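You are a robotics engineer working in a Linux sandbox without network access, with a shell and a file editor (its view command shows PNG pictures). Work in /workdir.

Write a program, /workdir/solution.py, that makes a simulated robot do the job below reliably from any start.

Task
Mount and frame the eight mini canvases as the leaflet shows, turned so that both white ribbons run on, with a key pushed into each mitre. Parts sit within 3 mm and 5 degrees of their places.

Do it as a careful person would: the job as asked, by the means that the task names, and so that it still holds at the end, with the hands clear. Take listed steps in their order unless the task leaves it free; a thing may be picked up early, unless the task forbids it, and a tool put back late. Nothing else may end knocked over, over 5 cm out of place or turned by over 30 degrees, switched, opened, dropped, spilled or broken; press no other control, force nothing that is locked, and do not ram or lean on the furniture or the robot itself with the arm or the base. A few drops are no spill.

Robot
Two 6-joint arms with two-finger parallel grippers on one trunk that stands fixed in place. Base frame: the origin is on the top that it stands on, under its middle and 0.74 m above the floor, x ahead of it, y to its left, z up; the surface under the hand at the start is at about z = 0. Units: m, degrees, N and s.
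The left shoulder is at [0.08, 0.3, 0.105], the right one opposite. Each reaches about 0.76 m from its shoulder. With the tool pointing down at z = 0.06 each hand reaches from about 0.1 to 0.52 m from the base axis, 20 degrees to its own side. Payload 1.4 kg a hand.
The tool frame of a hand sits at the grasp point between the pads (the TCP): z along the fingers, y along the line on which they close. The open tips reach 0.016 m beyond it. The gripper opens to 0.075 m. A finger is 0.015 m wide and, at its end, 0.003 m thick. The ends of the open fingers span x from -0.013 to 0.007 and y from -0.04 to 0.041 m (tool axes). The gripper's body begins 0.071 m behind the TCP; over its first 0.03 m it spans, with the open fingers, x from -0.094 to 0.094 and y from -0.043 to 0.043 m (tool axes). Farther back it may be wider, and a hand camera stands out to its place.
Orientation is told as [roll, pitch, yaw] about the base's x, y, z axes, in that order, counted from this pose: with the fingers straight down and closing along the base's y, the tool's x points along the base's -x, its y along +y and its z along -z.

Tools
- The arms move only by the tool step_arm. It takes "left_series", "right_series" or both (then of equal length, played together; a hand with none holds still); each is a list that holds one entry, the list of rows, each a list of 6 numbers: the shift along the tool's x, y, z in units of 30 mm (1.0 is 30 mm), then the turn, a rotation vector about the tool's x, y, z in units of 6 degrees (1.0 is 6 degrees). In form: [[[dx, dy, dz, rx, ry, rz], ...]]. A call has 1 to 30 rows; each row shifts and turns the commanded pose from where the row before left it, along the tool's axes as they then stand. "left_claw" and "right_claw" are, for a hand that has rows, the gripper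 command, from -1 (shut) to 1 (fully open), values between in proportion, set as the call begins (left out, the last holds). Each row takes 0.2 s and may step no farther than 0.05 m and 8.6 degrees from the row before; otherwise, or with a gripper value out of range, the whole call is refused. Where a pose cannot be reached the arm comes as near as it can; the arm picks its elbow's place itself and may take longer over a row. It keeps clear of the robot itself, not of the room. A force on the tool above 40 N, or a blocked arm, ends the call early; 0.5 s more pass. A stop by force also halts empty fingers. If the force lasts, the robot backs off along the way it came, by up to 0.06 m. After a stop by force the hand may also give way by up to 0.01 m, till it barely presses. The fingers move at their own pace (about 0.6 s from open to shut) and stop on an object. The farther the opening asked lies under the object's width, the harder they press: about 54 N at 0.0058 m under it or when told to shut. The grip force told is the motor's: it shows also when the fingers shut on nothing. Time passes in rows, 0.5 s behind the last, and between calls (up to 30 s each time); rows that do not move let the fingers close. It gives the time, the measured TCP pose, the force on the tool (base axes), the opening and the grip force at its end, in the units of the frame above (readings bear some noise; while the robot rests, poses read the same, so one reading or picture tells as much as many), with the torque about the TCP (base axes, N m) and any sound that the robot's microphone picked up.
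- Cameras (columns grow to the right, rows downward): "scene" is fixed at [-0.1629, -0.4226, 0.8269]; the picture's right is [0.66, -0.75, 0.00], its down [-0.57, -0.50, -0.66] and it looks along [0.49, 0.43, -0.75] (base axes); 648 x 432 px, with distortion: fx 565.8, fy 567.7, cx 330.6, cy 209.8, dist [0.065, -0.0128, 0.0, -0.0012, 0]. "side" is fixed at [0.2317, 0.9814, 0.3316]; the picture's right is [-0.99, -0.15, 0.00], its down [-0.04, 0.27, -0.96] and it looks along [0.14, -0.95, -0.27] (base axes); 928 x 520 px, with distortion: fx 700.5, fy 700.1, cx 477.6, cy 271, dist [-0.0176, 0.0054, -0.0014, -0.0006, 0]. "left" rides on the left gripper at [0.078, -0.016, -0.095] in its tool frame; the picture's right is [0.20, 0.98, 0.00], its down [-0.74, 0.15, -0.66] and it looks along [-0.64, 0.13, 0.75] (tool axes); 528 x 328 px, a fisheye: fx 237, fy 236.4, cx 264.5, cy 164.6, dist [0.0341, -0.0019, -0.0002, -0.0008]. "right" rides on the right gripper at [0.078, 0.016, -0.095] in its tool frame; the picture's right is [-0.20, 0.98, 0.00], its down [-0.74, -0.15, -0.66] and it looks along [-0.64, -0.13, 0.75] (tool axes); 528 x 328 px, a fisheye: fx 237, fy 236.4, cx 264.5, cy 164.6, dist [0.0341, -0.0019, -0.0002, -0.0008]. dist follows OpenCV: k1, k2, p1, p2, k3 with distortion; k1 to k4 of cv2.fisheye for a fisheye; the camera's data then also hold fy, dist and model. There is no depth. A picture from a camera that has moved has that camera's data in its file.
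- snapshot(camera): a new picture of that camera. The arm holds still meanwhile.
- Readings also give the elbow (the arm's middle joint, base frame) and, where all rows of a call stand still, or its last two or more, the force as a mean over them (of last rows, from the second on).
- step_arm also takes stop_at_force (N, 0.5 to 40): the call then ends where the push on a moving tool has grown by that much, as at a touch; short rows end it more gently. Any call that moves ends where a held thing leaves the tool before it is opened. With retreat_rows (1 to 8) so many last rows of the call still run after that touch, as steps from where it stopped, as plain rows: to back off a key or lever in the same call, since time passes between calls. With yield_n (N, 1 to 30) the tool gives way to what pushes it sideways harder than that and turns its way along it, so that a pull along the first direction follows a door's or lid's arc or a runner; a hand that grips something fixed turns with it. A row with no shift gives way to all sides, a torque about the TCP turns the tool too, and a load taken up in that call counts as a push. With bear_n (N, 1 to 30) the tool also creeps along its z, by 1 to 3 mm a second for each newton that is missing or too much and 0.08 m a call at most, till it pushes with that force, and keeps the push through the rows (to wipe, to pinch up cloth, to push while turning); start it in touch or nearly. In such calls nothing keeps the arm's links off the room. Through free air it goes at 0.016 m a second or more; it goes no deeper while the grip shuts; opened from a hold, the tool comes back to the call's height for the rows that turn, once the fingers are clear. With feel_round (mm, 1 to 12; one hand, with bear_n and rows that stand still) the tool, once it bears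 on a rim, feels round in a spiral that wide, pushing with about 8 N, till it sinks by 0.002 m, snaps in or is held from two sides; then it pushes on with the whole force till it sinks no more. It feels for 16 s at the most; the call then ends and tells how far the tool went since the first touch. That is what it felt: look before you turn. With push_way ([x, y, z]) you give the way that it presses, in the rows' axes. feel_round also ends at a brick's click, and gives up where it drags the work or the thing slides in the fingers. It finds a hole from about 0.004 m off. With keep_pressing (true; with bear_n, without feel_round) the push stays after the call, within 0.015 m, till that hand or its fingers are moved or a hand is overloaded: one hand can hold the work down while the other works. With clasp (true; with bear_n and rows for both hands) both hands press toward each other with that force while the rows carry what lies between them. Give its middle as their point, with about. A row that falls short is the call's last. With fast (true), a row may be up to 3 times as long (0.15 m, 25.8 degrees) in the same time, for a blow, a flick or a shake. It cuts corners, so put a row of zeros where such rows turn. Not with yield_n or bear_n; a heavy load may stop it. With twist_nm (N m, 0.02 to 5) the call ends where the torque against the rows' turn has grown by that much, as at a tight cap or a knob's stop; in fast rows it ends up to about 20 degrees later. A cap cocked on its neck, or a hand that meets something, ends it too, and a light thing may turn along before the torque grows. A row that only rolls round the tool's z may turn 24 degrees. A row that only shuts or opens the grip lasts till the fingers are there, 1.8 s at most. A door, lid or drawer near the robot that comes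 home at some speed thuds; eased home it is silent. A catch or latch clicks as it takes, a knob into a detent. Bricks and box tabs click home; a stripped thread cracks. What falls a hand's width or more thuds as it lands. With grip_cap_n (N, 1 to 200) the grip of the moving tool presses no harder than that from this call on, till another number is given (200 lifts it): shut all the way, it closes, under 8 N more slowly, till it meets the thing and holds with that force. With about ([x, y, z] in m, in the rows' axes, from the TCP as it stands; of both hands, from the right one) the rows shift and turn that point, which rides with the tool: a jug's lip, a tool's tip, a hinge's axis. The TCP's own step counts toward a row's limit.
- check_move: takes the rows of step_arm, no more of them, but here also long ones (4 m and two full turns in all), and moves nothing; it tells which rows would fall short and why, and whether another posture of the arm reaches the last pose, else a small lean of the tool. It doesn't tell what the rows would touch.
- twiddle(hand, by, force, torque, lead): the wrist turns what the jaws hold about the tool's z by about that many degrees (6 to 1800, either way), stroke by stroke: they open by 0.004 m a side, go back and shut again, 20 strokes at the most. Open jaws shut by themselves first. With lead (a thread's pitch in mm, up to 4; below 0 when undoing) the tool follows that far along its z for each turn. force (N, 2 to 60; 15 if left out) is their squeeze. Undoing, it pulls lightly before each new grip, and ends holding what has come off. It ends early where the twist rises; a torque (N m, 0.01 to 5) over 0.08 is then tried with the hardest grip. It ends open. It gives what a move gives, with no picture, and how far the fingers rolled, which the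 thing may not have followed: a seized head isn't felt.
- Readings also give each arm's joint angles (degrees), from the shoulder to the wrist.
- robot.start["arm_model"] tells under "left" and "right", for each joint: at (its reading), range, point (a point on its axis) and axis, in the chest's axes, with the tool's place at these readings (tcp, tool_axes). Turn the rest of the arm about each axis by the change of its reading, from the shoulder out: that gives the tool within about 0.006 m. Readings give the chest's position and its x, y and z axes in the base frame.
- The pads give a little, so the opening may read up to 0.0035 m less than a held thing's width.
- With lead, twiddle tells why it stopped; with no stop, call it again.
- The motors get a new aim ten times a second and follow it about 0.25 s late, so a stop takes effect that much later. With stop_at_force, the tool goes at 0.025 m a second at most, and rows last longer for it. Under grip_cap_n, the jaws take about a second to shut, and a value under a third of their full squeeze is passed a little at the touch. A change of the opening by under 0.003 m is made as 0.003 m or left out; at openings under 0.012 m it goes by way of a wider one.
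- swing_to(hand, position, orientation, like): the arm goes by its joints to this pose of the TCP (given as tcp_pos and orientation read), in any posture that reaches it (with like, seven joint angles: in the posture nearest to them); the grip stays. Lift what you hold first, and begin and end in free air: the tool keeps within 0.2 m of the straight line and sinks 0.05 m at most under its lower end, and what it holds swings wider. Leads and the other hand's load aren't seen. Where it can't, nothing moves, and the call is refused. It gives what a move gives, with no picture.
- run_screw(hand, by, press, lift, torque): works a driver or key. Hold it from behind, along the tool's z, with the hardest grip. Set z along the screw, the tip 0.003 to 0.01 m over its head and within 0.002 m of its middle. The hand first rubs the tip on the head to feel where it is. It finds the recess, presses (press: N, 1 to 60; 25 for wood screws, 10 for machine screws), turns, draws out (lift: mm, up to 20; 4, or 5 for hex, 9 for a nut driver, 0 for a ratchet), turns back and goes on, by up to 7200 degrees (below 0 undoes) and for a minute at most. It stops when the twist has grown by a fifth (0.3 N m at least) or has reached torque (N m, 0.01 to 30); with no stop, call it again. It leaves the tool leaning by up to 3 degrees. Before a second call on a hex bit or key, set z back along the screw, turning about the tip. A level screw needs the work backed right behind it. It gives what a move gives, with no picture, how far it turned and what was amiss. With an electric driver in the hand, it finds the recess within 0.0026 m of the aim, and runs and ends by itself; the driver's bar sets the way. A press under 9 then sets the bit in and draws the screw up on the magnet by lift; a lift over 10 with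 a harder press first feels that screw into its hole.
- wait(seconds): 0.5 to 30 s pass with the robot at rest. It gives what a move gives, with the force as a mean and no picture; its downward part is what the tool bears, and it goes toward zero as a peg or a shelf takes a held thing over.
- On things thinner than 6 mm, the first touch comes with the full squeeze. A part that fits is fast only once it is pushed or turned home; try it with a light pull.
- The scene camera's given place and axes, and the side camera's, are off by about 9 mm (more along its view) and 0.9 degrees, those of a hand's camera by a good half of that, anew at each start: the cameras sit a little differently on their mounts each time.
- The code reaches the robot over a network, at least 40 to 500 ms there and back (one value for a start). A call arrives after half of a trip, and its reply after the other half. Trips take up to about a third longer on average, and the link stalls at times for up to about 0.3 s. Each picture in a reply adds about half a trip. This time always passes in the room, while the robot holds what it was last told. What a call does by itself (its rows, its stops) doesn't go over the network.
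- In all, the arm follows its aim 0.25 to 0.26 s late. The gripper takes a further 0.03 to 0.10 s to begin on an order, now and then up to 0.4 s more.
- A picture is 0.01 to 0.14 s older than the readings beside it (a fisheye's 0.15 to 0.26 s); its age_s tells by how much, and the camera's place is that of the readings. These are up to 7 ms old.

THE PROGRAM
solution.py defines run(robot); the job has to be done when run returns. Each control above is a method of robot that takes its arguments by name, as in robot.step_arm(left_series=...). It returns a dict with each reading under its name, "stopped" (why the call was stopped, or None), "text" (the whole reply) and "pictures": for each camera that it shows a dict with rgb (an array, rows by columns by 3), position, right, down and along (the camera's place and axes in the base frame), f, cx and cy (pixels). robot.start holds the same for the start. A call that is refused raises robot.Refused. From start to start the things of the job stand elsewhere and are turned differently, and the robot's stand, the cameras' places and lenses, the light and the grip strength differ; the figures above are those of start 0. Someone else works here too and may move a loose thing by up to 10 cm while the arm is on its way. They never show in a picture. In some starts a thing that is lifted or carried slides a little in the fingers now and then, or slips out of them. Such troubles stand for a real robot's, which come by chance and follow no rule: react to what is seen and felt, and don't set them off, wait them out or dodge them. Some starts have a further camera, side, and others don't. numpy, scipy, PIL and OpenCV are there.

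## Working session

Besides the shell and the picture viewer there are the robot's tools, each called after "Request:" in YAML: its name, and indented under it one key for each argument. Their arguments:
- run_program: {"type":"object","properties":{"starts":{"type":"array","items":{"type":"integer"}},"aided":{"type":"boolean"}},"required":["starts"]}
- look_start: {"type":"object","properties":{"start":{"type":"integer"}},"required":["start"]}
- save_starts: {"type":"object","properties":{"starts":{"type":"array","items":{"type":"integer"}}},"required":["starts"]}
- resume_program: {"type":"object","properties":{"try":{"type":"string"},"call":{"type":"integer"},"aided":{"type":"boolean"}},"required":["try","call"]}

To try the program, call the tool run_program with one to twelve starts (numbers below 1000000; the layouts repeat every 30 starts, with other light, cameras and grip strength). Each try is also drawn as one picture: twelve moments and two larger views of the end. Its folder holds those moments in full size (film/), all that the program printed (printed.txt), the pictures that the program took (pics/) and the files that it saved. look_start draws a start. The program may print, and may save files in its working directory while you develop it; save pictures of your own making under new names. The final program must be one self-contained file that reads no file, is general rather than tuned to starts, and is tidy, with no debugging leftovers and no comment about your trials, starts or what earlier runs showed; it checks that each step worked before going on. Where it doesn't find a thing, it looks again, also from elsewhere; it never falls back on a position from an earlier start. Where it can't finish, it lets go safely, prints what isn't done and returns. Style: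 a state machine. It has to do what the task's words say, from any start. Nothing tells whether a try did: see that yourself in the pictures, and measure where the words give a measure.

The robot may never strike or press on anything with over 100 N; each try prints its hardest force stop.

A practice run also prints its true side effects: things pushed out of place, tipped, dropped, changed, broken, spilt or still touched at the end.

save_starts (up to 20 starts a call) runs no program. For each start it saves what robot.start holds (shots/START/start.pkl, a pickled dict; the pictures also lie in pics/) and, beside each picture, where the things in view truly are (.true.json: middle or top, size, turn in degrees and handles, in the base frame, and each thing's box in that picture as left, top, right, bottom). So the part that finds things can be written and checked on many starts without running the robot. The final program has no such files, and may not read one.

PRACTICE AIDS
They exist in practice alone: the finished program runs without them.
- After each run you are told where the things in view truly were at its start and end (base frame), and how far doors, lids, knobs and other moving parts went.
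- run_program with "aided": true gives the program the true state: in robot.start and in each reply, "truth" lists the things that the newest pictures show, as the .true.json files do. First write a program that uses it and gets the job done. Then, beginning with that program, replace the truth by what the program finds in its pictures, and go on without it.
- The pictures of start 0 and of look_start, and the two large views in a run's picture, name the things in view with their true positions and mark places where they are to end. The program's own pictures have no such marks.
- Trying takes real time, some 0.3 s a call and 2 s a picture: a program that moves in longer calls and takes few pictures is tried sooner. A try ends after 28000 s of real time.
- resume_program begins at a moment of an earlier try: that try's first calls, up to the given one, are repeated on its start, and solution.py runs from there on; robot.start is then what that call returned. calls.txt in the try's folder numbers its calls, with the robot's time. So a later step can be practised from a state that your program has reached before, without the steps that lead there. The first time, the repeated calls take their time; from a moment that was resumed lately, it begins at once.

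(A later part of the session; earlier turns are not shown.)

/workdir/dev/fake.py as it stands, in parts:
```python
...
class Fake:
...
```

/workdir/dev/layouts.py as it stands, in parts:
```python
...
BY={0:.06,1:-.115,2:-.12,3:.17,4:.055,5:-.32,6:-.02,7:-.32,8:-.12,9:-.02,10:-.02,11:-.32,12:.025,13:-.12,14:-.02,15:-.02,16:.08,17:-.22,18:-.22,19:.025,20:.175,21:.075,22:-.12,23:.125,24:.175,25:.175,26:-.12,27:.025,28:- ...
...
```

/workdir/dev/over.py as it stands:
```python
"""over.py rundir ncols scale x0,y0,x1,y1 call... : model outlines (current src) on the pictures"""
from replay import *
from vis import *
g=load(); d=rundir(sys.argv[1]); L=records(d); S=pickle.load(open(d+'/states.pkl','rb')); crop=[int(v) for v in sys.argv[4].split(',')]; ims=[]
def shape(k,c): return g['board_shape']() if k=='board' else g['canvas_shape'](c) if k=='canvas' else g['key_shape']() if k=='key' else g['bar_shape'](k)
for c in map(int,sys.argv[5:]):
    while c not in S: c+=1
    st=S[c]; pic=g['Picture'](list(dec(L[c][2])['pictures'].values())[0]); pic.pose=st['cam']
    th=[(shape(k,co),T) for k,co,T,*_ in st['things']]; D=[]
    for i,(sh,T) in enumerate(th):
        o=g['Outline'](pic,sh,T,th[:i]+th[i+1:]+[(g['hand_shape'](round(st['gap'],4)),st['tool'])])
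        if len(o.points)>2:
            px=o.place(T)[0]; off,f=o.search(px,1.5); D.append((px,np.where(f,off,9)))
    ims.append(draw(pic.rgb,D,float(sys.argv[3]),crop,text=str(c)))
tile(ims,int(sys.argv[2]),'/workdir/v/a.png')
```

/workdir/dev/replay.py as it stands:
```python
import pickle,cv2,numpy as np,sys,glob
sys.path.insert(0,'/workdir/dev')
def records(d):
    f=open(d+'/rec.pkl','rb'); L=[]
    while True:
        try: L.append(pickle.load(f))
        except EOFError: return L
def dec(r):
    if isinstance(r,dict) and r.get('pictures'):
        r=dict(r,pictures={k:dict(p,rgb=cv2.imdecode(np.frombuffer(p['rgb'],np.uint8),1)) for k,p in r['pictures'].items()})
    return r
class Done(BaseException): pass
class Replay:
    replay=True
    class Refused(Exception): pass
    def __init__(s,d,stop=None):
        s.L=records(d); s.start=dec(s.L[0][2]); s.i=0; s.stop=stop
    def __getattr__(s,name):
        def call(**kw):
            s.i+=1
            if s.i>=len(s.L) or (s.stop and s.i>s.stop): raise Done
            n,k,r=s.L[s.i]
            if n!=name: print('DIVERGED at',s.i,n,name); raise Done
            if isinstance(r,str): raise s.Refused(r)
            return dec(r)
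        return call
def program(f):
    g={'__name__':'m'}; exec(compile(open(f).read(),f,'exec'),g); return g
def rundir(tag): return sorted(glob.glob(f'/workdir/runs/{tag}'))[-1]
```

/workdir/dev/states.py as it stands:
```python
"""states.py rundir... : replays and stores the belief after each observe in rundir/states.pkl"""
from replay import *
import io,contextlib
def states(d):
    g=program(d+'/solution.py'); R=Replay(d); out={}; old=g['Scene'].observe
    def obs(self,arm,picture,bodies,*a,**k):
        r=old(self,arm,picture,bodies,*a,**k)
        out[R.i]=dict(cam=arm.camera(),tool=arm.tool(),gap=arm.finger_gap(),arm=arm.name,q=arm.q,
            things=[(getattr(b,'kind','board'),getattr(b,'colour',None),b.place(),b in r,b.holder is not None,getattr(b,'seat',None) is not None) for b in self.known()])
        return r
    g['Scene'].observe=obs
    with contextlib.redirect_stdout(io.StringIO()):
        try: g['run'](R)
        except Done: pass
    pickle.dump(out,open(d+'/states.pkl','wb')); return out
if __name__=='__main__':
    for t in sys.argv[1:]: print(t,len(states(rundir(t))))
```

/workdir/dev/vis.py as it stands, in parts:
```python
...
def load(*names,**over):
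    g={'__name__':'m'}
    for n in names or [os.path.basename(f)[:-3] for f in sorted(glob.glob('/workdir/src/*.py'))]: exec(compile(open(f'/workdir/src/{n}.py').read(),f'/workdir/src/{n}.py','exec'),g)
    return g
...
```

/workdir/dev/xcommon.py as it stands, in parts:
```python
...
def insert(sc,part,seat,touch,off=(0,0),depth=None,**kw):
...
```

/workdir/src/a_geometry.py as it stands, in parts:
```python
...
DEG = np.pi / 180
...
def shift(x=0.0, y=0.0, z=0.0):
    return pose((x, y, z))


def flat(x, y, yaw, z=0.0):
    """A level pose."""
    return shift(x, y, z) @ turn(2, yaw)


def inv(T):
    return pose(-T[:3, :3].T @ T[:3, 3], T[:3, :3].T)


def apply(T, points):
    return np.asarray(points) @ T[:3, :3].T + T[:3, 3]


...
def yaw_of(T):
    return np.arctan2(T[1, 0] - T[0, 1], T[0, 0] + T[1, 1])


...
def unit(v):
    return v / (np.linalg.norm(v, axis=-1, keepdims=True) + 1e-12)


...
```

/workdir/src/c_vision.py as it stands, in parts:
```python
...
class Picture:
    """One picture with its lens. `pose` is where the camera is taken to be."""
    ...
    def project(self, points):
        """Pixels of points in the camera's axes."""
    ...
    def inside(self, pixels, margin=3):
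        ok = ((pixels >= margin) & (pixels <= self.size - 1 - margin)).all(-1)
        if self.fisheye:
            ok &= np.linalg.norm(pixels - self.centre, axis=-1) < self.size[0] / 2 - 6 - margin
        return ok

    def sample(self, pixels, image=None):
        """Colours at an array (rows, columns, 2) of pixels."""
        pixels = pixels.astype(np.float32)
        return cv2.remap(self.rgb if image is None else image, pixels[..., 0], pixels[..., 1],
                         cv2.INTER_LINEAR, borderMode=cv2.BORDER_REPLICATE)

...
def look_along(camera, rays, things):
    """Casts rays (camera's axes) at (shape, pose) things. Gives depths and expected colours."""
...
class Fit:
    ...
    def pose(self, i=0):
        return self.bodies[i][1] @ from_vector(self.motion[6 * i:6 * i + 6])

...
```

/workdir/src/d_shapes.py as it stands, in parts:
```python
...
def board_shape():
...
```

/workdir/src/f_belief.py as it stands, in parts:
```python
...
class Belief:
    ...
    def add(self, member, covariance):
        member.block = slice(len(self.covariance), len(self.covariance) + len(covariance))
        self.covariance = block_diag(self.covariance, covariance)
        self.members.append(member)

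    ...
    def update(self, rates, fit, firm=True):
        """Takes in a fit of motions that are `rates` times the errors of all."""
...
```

```bash
cd /workdir && for s in 4 21; do grep -v '   N \|aim' runs/011_start$s/out.txt | cut -c1-190; done
```

```text
[0 0s] mount True
[0 0s] mount True
[6 12s] calib left 1
[8 16s] calib left 1
[11 24s] calib right 2
[13 27s] calib right 1
[14 32s] CHOSE short bar left 0.0
[16 34s] hover short bar True [ 2.60  2.41  1.30  0.11  0.11 -0.79]
[18 37s] down True [ 0.15 -0.05  1.90  0.07  0.11 -0.00]
[19 38s] shut 0.0255 50.9
[21 40s] lifted True [-0.29 -0.13 -0.30  0.03 -0.02 -0.06]
[23 42s] over 4 [ 1.48  1.39 39.48 -0.11  0.06 -0.14] [ 15.   8. 108.  62.  91.  16.]
[42 59s]   dipped short bar n 7 land [ 0.19 -0.26] yaw -0.03 sunk 4.3/4.2 [-0.64 -0.00 12.76 -0.11  0.75 -0.04] [-1.  -0.6 -0.1]
[44 61s]   pressed [-0.51  0.02  0.29 -0.16  0.18 -0.04] [1.5 0.5 6.6]
[47 65s] left short bar True [-0.68  0.03  0.22 -0.34  0.16 -0.06]
[47 65s] CHOSE short bar right 0.03
[50 71s] hover short bar True [-2.68 -3.48  2.44  0.69 -0.29  0.35]
[52 74s] down True [ 0.41 -0.05  0.75 -0.05 -0.06  0.24]
[53 75s] shut 0.0253 50.7
[55 77s] lifted True [-0.02  0.09  0.20  0.41 -0.19 -0.34]
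[57 80s] over 4 [-0.53  1.78 38.80 -0.16 -0.09 -0.08] [35. 26. 85. 72. 87. 35.]
[70 91s]   dipped short bar n 4 land [-0.24  0.06] yaw 0.30 sunk 4.4/4.6 [ 0.49  0.66 12.44  0.41 -0.83  0.26] [-0.8 -0.7  0.8]
[72 93s]   pressed [ 0.45  0.46  0.42  0.14 -0.26 -0.11] [1.5 1.1 4.3]
[75 97s] left short bar True [ 0.31  0.55  0.04  0.02 -0.05 -0.06]
[75 97s] CHOSE long bar left 0.28
[78 105s] hover long bar True [-4.40  2.23  0.63 -0.04 -0.70  0.07]
[80 107s] down False [-0.10  0.54  0.55 -0.32 -0.40 -0.40]
[81 109s] shut 0.0255 51.2
[83 111s] lifted False [ 0.00  0.00 -0.00  0.00  0.00  0.00]
[85 117s] over 3 [-3.23 -5.33 38.24 -1.25  0.78  0.41] [ 40.  38.  67.  79.  98. -48.]
[98 129s]   dipped long bar n 4 land [-0.21  0.53] yaw -0.07 sunk 9.2/8.2 [-0.36 -0.14 11.77 -0.91  0.21 -0.13] [-2.4  2.  -0.2]
[100 131s]   pressed [-0.25  0.02  1.30  0.16 -0.31 -0.11] [ 5.4 -4.1  1.7]
[103 135s] left long bar True [-0.48  0.38  0.25 -0.05  0.16 -0.04]
[103 135s] CHOSE key left 0.01
[105 138s] hover key False [-1.32 -0.57 -0.21 -0.24  0.43  0.44]
[107 141s] down False [-0.58  2.17 -1.53 -0.06 -0.08  0.02]
[108 142s] shut 0.0 39.1
[110 144s] lifted False [-0.00 -0.00 -0.00  0.00  0.00  0.00]
[112 149s] over 5 [ 1.05  1.27 41.69  0.33  0.09 -0.51] [ 8. 20. 87. 69. 91. 54.]
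[121 158s]   dipped key n 2 land [ 0.05 -0.1 ] yaw 0.25 sunk 2.9/2.7 [-0.46 -0.50  7.30 -0.14  0.70  0.24] [-0.5  0.2  1.1]
[123 160s]   pressed [-3.20 -2.67 -1.46 -0.25  0.91  0.13] [ 3.1 -1.2  3.8]
[126 164s] left key False [-5.94 -3.37 -1.20 -0.49  1.31 -0.10]
[126 164s] CHOSE key left 0.73
[128 166s] hover key True [ 3.39 -1.32 -0.43  0.20  0.29 -0.21]
[130 169s] down True [-2.30 -1.25 -2.55 -0.09 -0.40 -0.02]
[131 170s] shut 0.0227 50.9
[133 172s] lifted True [ 0.24  0.02  0.07  0.37 -0.24 -0.31]
[135 176s] over 4 [-1.36 -1.11 41.55  0.41  0.12  0.11] [49. 42. 52. 62. 92.  5.]
[150 190s]   dipped key n 5 land [-0.05 -0.28] yaw 0.05 sunk 2.0/2.1 [ 0.08 -0.33  7.85  0.57 -0.05  0.05] [-0.1  1.1  1.4]
[152 191s]   pressed [ 0.12  0.06 -0.15  0.69 -0.05  0.09] [-0.8 -0.5  3.7]
[155 195s] left key True [ 0.25  0.43 -0.44  0.49  0.01 -0.02]
[0 0s] mount True
[0 0s] mount True
[6 12s] calib left 2
[8 15s] calib left 1
[11 24s] calib right 3
[13 27s] calib right 1
[14 32s] CHOSE short bar left 0.01
[16 37s] hover short bar True [ 3.52  1.75 -0.70  0.14  0.43 -0.98]
[18 39s] down True [ 0.98  0.11  0.83  0.02  0.32 -0.27]
[19 41s] shut 0.0253 59.1
[21 43s] lifted True [ 0.18 -0.09 -0.08  0.21 -0.20  0.34]
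[23 49s] over 5 [-0.42  2.25 40.17  0.35 -0.00 -0.32] [ 14.  11. 104.  67.  90.  12.]
[30 56s]   dipped short bar n 1 land [0.04 0.37] yaw 0.26 sunk 4.0/4.2 [-0.57  0.54 12.84  0.22  0.63  0.28] [-0.8  0.2  1.9]
[32 59s]   pressed [-0.39  0.54  0.54  0.18  0.15  0.27] [-0.6  0.7  5.7]
[35 63s] left short bar True [-0.45  0.66 -0.12  0.12 -0.09  0.14]
[35 63s] CHOSE short bar right 0.03
[38 70s] hover short bar True [-1.28  0.88  2.09 -0.41 -0.21  0.13]
[40 72s] down True [ 0.15 -0.17  0.98  0.01  0.27  0.21]
[41 74s] shut 0.0253 60.2
[43 76s] lifted True [ 0.33  0.02 -0.25  0.08  0.01 -0.17]
[45 78s] over 3 [-2.14 -1.08 40.93 -0.11  0.34 -0.04] [37. 26. 83. 73. 91. 35.]
[52 85s]   dipped short bar n 1 land [0.09 0.34] yaw -0.13 sunk 2.9/2.7 [ 0.42  0.62 14.31  0.37 -0.52 -0.14] [0.4 0.8 0.4]
[54 88s]   pressed [ 0.34  0.58  0.35  0.24 -0.17 -0.15] [-0.8  0.4  5.6]
[57 92s] left short bar True [ 0.21  0.72 -0.36  0.11  0.17 -0.12]
[57 92s] CHOSE long bar left 0.27
[60 100s] hover long bar True [-3.88  1.37  1.11 -0.33 -0.98 -0.19]
[62 103s] down False [ 0.87 -0.75 -0.30  0.09 -0.20 -0.12]
[63 105s] shut 0.0256 59.7
[65 107s] lifted True [-0.25 -0.04 -0.20 -0.02  0.45 -0.13]
[67 113s] over 3 [-1.67  0.81 35.74  0.55  0.11  0.72] [ 56.  16. 100.  73.  94. -36.]
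[80 125s]   dipped long bar n 4 land [-0.14  0.54] yaw -0.06 sunk 8.1/8.1 [ 0.60  0.88 11.93  0.43 -1.25  0.01] [-1.   0.3  0.8]
[82 128s]   pressed [ 0.40  0.54  0.15 -0.08 -0.39 -0.03] [ 0.  -2.9  5.3]
[85 132s] left long bar True [ 0.47  0.57  0.10 -0.03 -0.47 -0.08]
[85 132s] CHOSE key left 0.01
[87 135s] hover key True [ 2.76 -1.01 -0.28 -0.07  0.60  0.69]
[89 137s] down True [ 0.55 -0.12 -1.89 -0.00  0.00  0.15]
[90 139s] shut 0.023 59.9
[92 141s] lifted True [ 0.28 -0.09  0.27  0.14 -0.58 -0.07]
[94 144s] over 6 [-2.12 -0.41 40.82 -0.74  0.46 -0.53] [ 27.  -5. 117.  70.  89. -20.]
[111 161s]   dipped key n 6 land [-0.08  0.21] yaw 0.09 sunk 3.7/3.6 [-0.20  0.42  6.41  0.64  0.42  0.11] [-1.4 -0.2  0.5]
[113 163s]   pressed [-0.06  0.22  0.05 -0.01  0.24  0.06] [ 2.4 -0.2  3.2]
[116 167s] left key True [ 0.02  0.27 -0.21 -0.07  0.20  0.09]
[116 167s] CHOSE key left 0.04
[118 172s] hover key True [-1.29  0.82  0.63 -0.69 -0.00  0.41]
[120 174s] down True [ 0.39  0.93  0.60 -0.25  0.10  0.04]
[121 176s] shut 0.023 60.2
[123 178s] lifted True [-0.26 -0.05  0.03  0.10 -0.59 -0.03]
[125 182s] over 5 [-1.53  0.94 43.41 -0.27  0.16 -0.18] [ 57.  30.  74.  77.  88. 100.]
[132 190s]   dipped key n 1 land [-0.03  0.16] yaw -0.01 sunk 5.6/5.4 [ 0.66 -0.24  4.61 -0.62 -0.71 -0.03] [-0.8  1.8 -0.7]
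[134 192s]   pressed [ 0.46 -0.05  0.80 -0.30  0.31  0.01] [ 2.5 -3.8  1.9]
[137 196s] left key True [ 0.17  0.34  0.34 -0.37  0.42  0.05]
```

```bash
cd /workdir && export OMP_NUM_THREADS=1 OPENBLAS_NUM_THREADS=1 && python dev/states.py 011_start13 011_start4 011_start21 && python dev/over.py 011_start13 3 3 170,110,360,260 121 126 130 133 145 154; cat dev/vis.py
```

```text
011_start13 64
011_start4 66
011_start21 57
import pickle,sys,glob,os
def load(*names,**over):
    g={'__name__':'m'}
    for n in names or [os.path.basename(f)[:-3] for f in sorted(glob.glob('/workdir/src/*.py'))]: exec(compile(open(f'/workdir/src/{n}.py').read(),f'/workdir/src/{n}.py','exec'),g)
    return g
import cv2,numpy as np
def dots(fit):
    return [(o.place(fit.pose(i))[0],fit.errors.get(i,np.zeros(len(o.points)))) for i,o in fit.outlines.items()]
def draw(rgb,D,scale=3,crop=None,gamma=.7,text=''):
    im=(255*(np.clip(rgb,0,255)/255)**gamma).astype(np.uint8)
    im=cv2.resize(im,None,fx=scale,fy=scale,interpolation=cv2.INTER_CUBIC)
    for px,er in D:
        for p,e in zip(px,er):
            cv2.circle(im,tuple(int(v) for v in np.round(((p+.5)*scale-.5)*16)),16 if scale<3 else 20,(0,255,0) if abs(e)<1 else (255,0,0),-1,cv2.LINE_AA,4)
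    if crop: im=im[max(0,int(crop[1]*scale)):int(crop[3]*scale),max(0,int(crop[0]*scale)):int(crop[2]*scale)]
    im=np.ascontiguousarray(im[...,::-1])
    if text: cv2.putText(im,text,(3,14),0,.5,(0,0,0),3); cv2.putText(im,text,(3,14),0,.5,(0,255,255),1)
    return im
def tile(ims,n,fn):
    h=max(i.shape[0] for i in ims); w=max(i.shape[1] for i in ims)
    ims=[cv2.copyMakeBorder(i,0,h-i.shape[0],0,w-i.shape[1],0) for i in ims]
    while len(ims)%n: ims.append(ims[0]*0)
    cv2.imwrite(fn,np.vstack([np.hstack(ims[i:i+n]) for i in range(0,len(ims),n)]))
```

View /workdir/v/a.png

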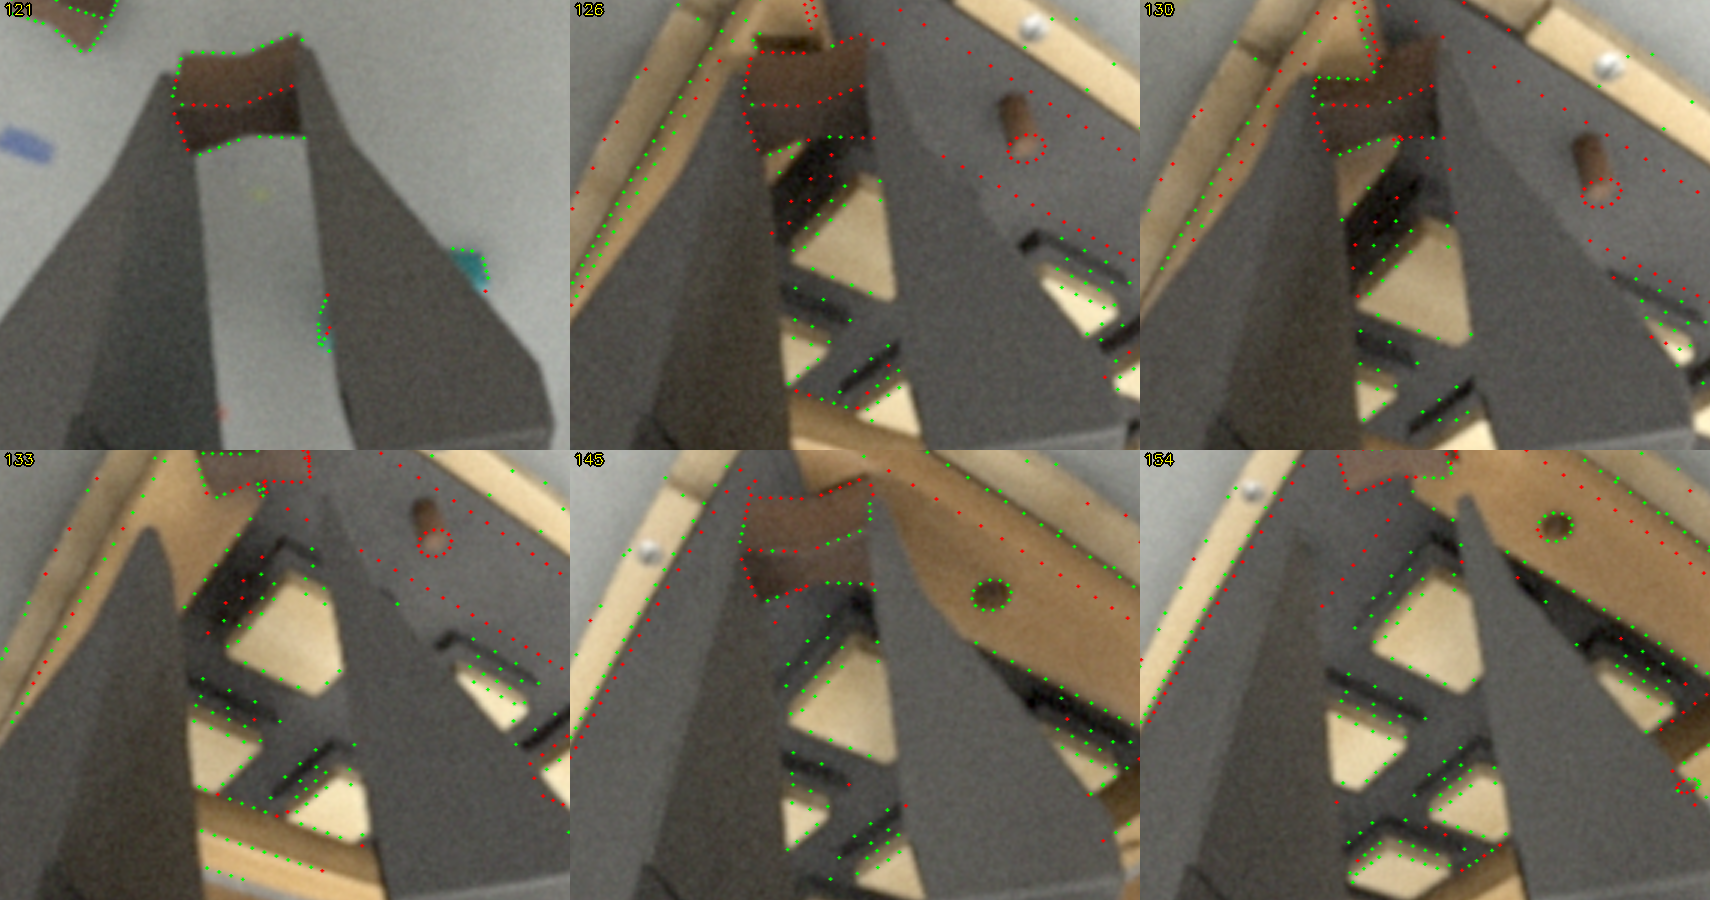

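```bash
cd /workdir && export OMP_NUM_THREADS=1 OPENBLAS_NUM_THREADS=1 && python dev/over.py 011_start4 3 1.1 0,0,528,328 78 80 83 85 98 103 && cp v/a.png v/b.png && python dev/over.py 011_start21 3 1.1 0,0,528,328 60 62 65 && python -c "
import cv2,numpy as np
cv2.imwrite('/workdir/v/a.png',np.vstack([cv2.imread('/workdir/v/b.png'),cv2.imread('/workdir/v/a.png')]))"
```

```text
(no output)
```

View /workdir/v/a.png

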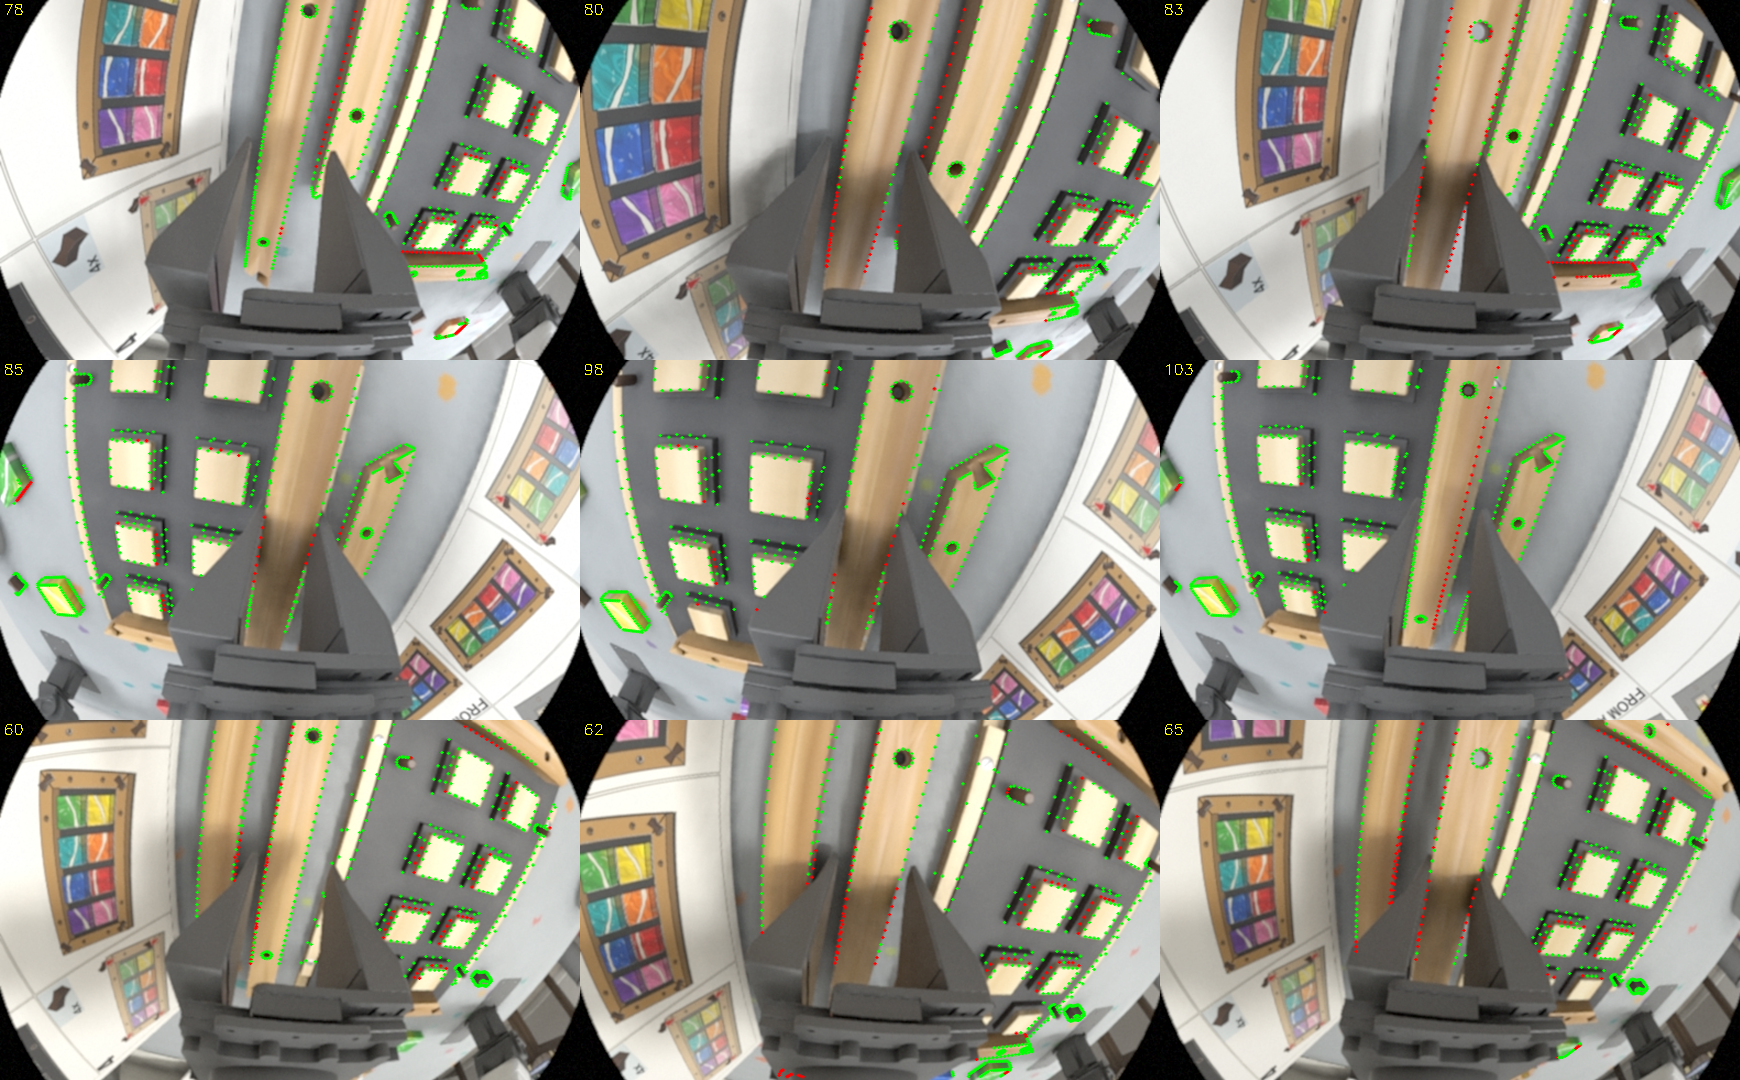

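```bash
cd /workdir && cat dev/layouts.py dev/feas.py dev/fake.py; python - <<'E'
import json,glob,collections,sys
sys.path.insert(0,'dev')
from layouts import BY
D=collections.defaultdict(list)
for s in range(30):
    seen=set()
    for f in glob.glob(f'shots/{s}/pics/*.true.json'):
        j=json.load(open(f))
        for t in (j if isinstance(j,list) else j.get('things',j)):
            k=(t['name'],tuple(t.get('centre',t.get('top',[]))))
            if k in seen: continue
            seen.add(k); D[t['name']].append((s,t))
import numpy as np
for n,L in D.items():
    if any(w in n for w in('canvas','frame bar','key')): continue
    c=np.array([np.array(t.get('centre',t.get('top')))-[0,BY[s],0] for s,t in L]); print(n,len(L),L[0][1].get('size'),c.min(0).round(2),c.max(0).round(2))
E
```

```text
import json,glob,numpy as np
def layout(s):
    th={}
    for f in glob.glob(f'/workdir/shots/{s}/pics/*.true.json'):
        for t in json.load(open(f))['things']: th[(t['name'],tuple(t['centre']))]=t
    return [t for k,t in sorted(th.items())]
BY={0:.06,1:-.115,2:-.12,3:.17,4:.055,5:-.32,6:-.02,7:-.32,8:-.12,9:-.02,10:-.02,11:-.32,12:.025,13:-.12,14:-.02,15:-.02,16:.08,17:-.22,18:-.22,19:.025,20:.175,21:.075,22:-.12,23:.125,24:.175,25:.175,26:-.12,27:.025,28:-.02,29:-.32}
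if __name__=='__main__':
  for s in range(30):
    o=[]
    for t in layout(s):
        c=np.array(t['centre'][:2]); d=[np.linalg.norm(c-[.06,y]) for y in(.3,-.3)]
        if min(d)>0.52 or min(d)<0.2: o.append('%s %.2f/%.2f'%(t['name'][:4],*d))
    print(s,BY[s],' | '.join(o))
from fake import *
import time
g=load(); globals().update(g)
for s in (map(int,sys.argv[1:]) if sys.argv[1:] else range(30)):
    R=Fake(s); sc=Scene(R); sc.board.assume(flat(.27 if s==23 else .32,BY[s],0),lying(10,1)); fill(g,sc,s); o=[]; t=time.time()
    for p in sc.parts:
        S=seats(p.kind,p.colour)
        if p.pose is None: o.append(p.name[:3]+':?'); continue
        S=[x for x in S if not any(q.seat is not None and np.allclose(q.seat[:3,3],x[:3,3]) for q in sc.parts)]
        c=next(plan_carries(sc,p,[p.pose],[sc.board.pose@x@shift(z=.015*(p.kind=='key')) for x in S]),None)
        if c:
            pit=np.degrees(np.arccos(-c[0].grip[2,2])); o.append('%s%.1f'%(c[0].arm.name[0],c[0].cost)+('/%d'%round(pit) if pit>1 else '')); p.seat=S[c[2]]
        else: o.append('XX'+p.name[:3]); p.seat=S[0]
        p.pose=sc.board.pose@p.seat
    print(s,BY[s],' '.join(o[:8]),'|',' '.join(o[8:12]),'|',' '.join(o[12:]),'%.1fs'%(time.time()-t))
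import sys; sys.path.insert(0,'/workdir/dev')
from vis import *
from layouts import layout,BY
class Fake:
    class Refused(Exception): pass
    def __init__(s,n): s.start=pickle.load(open(f'/workdir/shots/{n}/start.pkl','rb'))
def true_by(n):
    L=[t for t in layout(n) if t['name']=='long frame bar']
    return BY[n]
def fill(g,scene,n,sd=(6,4)):
    used=set()
    for t in layout(n):
        nm=t['name'].replace(' mini','').replace(' frame','').replace('bow-tie ','')
        p=next((p for p in scene.parts if p.name==nm and p not in used),None)
        if p is None: continue
        used.add(p); p.assume(g['flat'](*t['centre'][:2],t['yaw']*g['DEG']),g['lying'](*sd))
frame backboard 1 [0.321, 0.191, 0.025] [0.32 0.   0.02] [0.32 0.   0.02]
```

```bash
cd /workdir && python - <<'E'
import cv2,numpy as np,glob
ims=[]
for s in (13,9,12,29):
    r=[cv2.imread(glob.glob(f'shots/{s}/pics/*_{c}.png')[0]) for c in('scene','left','right')]
    ims.append(np.hstack([cv2.resize(i,(int(i.shape[1]*300/i.shape[0]),300),interpolation=cv2.INTER_AREA) for i in r]))
w=max(i.shape[1] for i in ims); cv2.imwrite('v/a.png',np.vstack([cv2.copyMakeBorder(i,0,0,0,w-i.shape[1],0) for i in ims]))
E
```

```text
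(no output)
```

View /workdir/v/a.png

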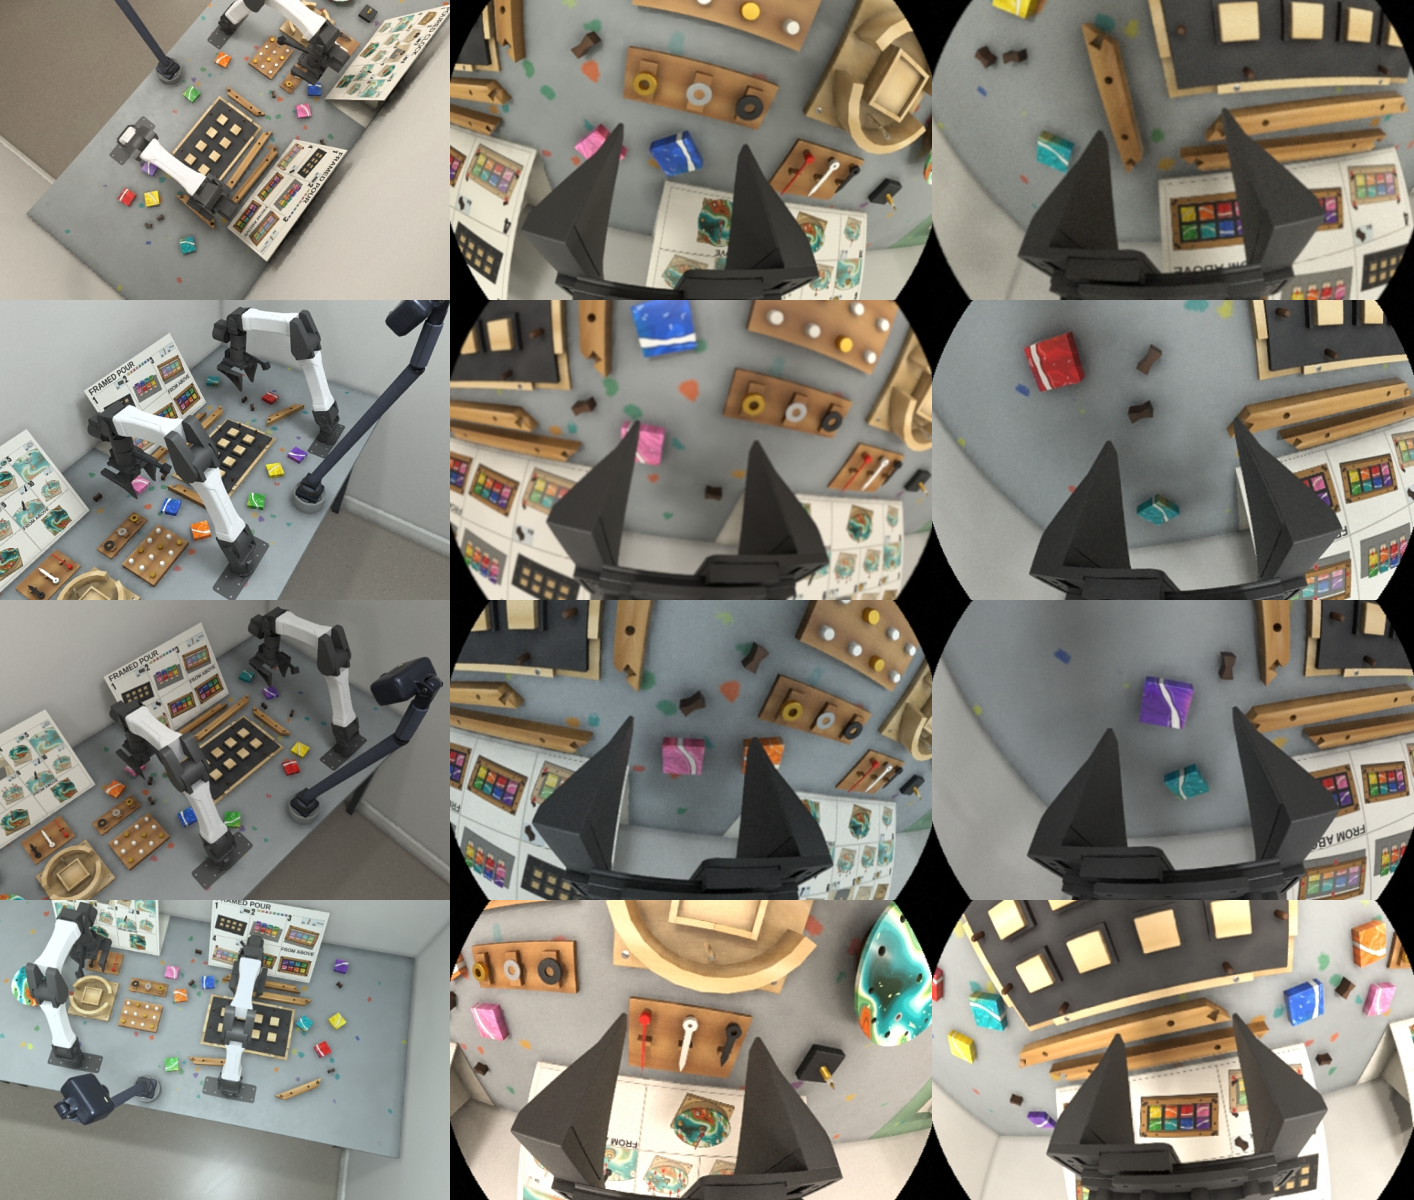

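```bash
cd /workdir && export OMP_NUM_THREADS=1 OPENBLAS_NUM_THREADS=1 && cat > dev/bf.py <<'E'
from fake import *
import time
g=load(); globals().update(g)
CELL=.005
def grid(xs,ys,z=0.0):
    return np.stack([*np.meshgrid(xs,ys,indexing='ij'),np.full((len(xs),len(ys)),z)],-1)
def board_pattern():
    xs,ys=(np.arange(-h,h,CELL/2)+CELL/4 for h in (.11,.175))
    eye=pose((0,0,50)); _,c=look_along(eye,unit(grid(xs,ys).reshape(-1,3)-eye[:3,3]),[(board_shape(),np.eye(4))])
    return cv2.resize(c.reshape(len(xs),len(ys),3),None,fx=.5,fy=.5,interpolation=cv2.INTER_AREA)
P=board_pattern()
def tones(rgb): return np.sqrt(np.maximum(cv2.GaussianBlur(rgb,(0,0),.8),0))
def guess_board(pic):
    axis=np.arange(-130,131)*CELL; mid=np.array([.35,0])
    pts=grid(mid[0]+axis,mid[1]+axis,.022); loc=apply(inv(pic.pose),pts); px=pic.project(loc)
    top=pic.sample(px); ok=pic.inside(px)&(loc[...,2]>0)
    top[~ok]=np.median(top[ok],0); top=tones(top); best=(-1,None); pat=tones(P)
    for yaw in range(-90,90,4):
        M=cv2.getRotationMatrix2D((130,130),-yaw,1)
        sc=cv2.matchTemplate(cv2.warpAffine(top,M,top.shape[:2],borderMode=cv2.BORDER_REPLICATE),pat,cv2.TM_CCOEFF_NORMED)
        i=np.unravel_index(sc.argmax(),sc.shape)
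        if sc[i]>best[0]: best=(sc[i],flat(*mid,yaw*DEG)@shift(*((np.array(i)+(np.array(P.shape[:2])-1)/2-130)*CELL)))
    return best
for s in range(30):
    R=Fake(s); o=[]; t=time.time()
    for c,p in R.start['pictures'].items():
        sc,T=guess_board(Picture(p)); o.append('%s %.2f %4.0f %4.0f %3.0f'%(c[:2],sc,(T[0,3]-.32)*1e3,(T[1,3]-BY[s])*1e3,yaw_of(T)/DEG))
    print(s,' | '.join(o),'%.1f'%(time.time()-t))
E
cd dev && python bf.py
```

```text
0 sc 0.73   10   12   2 | ri 0.41  484 -145 -82 | le 0.48   19   17   6 | si 0.65    4   42   2 1.8
1 sc 0.91  -14   11   2 | ri 0.50   -3  -14   2 | le 0.42  522  185  82 | si 0.38  442  218  74 2.0
2 sc 0.35   87  -79 -86 | ri 0.47  -18  -23   6 | le 0.37  339 -161  46 | si 0.37  464   30  42 1.9
3 sc 0.57   21  -77  -2 | ri 0.35 -113 -743  22 | le 0.39  491 -310  62 | si 0.73    7   -3   2 1.9
4 sc 0.42 -474  130   2 | ri 0.41  521 -120 -82 | le 0.47    5   22   2 | si 0.34  310  312  78 1.8
5 sc 0.73    9   -8   2 | ri 0.62    4   -9   2 | le 0.43  525  414  82 | si 0.35  115  675  -2 2.1
6 sc 0.71    5  -43   2 | ri 0.41  445  -76 -82 | le 0.32  -96  302  18 | si 0.42   81 -261  38 2.0
7 sc 0.79   39  -12   2 | ri 0.46   68  -51 -86 | le 0.41  489  404  82 | si 0.50   -8   61   2 1.8
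8 sc 0.66  -14   79  -2 | ri 0.49   -2  -11  -2 | le 0.43  472  227  82 | si 0.37  471  199  74 2.0
9 sc 0.51   57  -52 -90 | ri 0.37  383  356 -58 | le 0.40  335 -258  46 | si 0.68   -2   -4   2 1.8
10 sc 0.85    6  -17  -2 | ri 0.40  524  -65 -82 | le 0.40  406  126  82 | si 0.37  285  282  58 2.0
11 sc 0.65  -21  -19   2 | ri 0.62   -6    1   2 | le 0.39  472  392  78 | si 0.52    8    7   2 2.0
12 sc 0.73    6   17   2 | ri 0.40  421 -134 -82 | le 0.42  520   65  82 | si 0.34 -350 -113   6 2.0
13 sc 0.69  -21   76   2 | ri 0.48    3   -2  -2 | le 0.43  523  195  82 | si 0.37  367 -213  42 1.8
14 sc 0.61    6  -22  -2 | ri 0.36  307  298 -54 | le 0.41  525  110  82 | si 0.40  551  104  58 2.1
15 sc 0.79    2    8  -2 | ri 0.35  -63  -68 -90 | le 0.36  415  120  82 | si 0.38   -6  -76  -2 2.0
16 sc 0.41   62  -57 -90 | ri 0.35  582 -201 -70 | le 0.43  502   -8  82 | si 0.47  -12   56   2 1.9
17 sc 0.79  -20   19  -2 | ri 0.52    0   -9   2 | le 0.38  363  -99  54 | si 0.40  477  175  42 1.8
18 sc 0.75   -5    9  -2 | ri 0.55    5   -3   2 | le 0.41  484  305  82 | si 0.58   58   69 -86 1.8
19 sc 0.39   62 -156 -86 | ri 0.35  386  306 -58 | le 0.36  -73   68 -90 | si 0.44  106 -419  38 1.9
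20 sc 0.38 -484   81  -2 | ri 0.39  404 -251 -58 | le 0.48    6  -19   6 | si 0.43 -499  279   2 1.8
21 sc 0.33  244 -594  62 | ri 0.33  383  261 -58 | le 0.44  -15    9  -2 | si 0.89   25    3  -2 1.9
22 sc 0.36  345  414 -54 | ri 0.47    2   -4   2 | le 0.40  534  177  66 | si 0.52    6   17   2 1.7
23 sc 0.80  -67  -11   2 | ri 0.40  381 -192 -58 | le 0.49  390  -27  82 | si 0.42  206 -521 -86 2.0
24 sc 0.48 -487   75   2 | ri 0.36 -113 -748  22 | le 0.39  205  156  82 | si 0.39  396  236  58 2.0
25 sc 0.82   14   -2  -2 | ri 0.38  444 -180 -54 | le 0.34  398 -149  54 | si 0.41  224 -568  46 1.7
26 sc 0.83   -6    9  -2 | ri 0.49   -3  -14   2 | le 0.39  449  191  58 | si 0.35  131  591   2 2.1
27 sc 0.40 -461  175  -2 | ri 0.37  402 -142 -86 | le 0.44  480   71  82 | si 0.89   -7   -1  -2 1.8
28 sc 0.38 -466  265   2 | ri 0.38  461  -84 -82 | le 0.34  274 -160 -34 | si 0.88   17    3  -2 1.8
29 sc 0.63    1    3  -2 | ri 0.57   -6   -9   2 | le 0.40  523  395  82 | si 0.40  405  231  62 1.7
```

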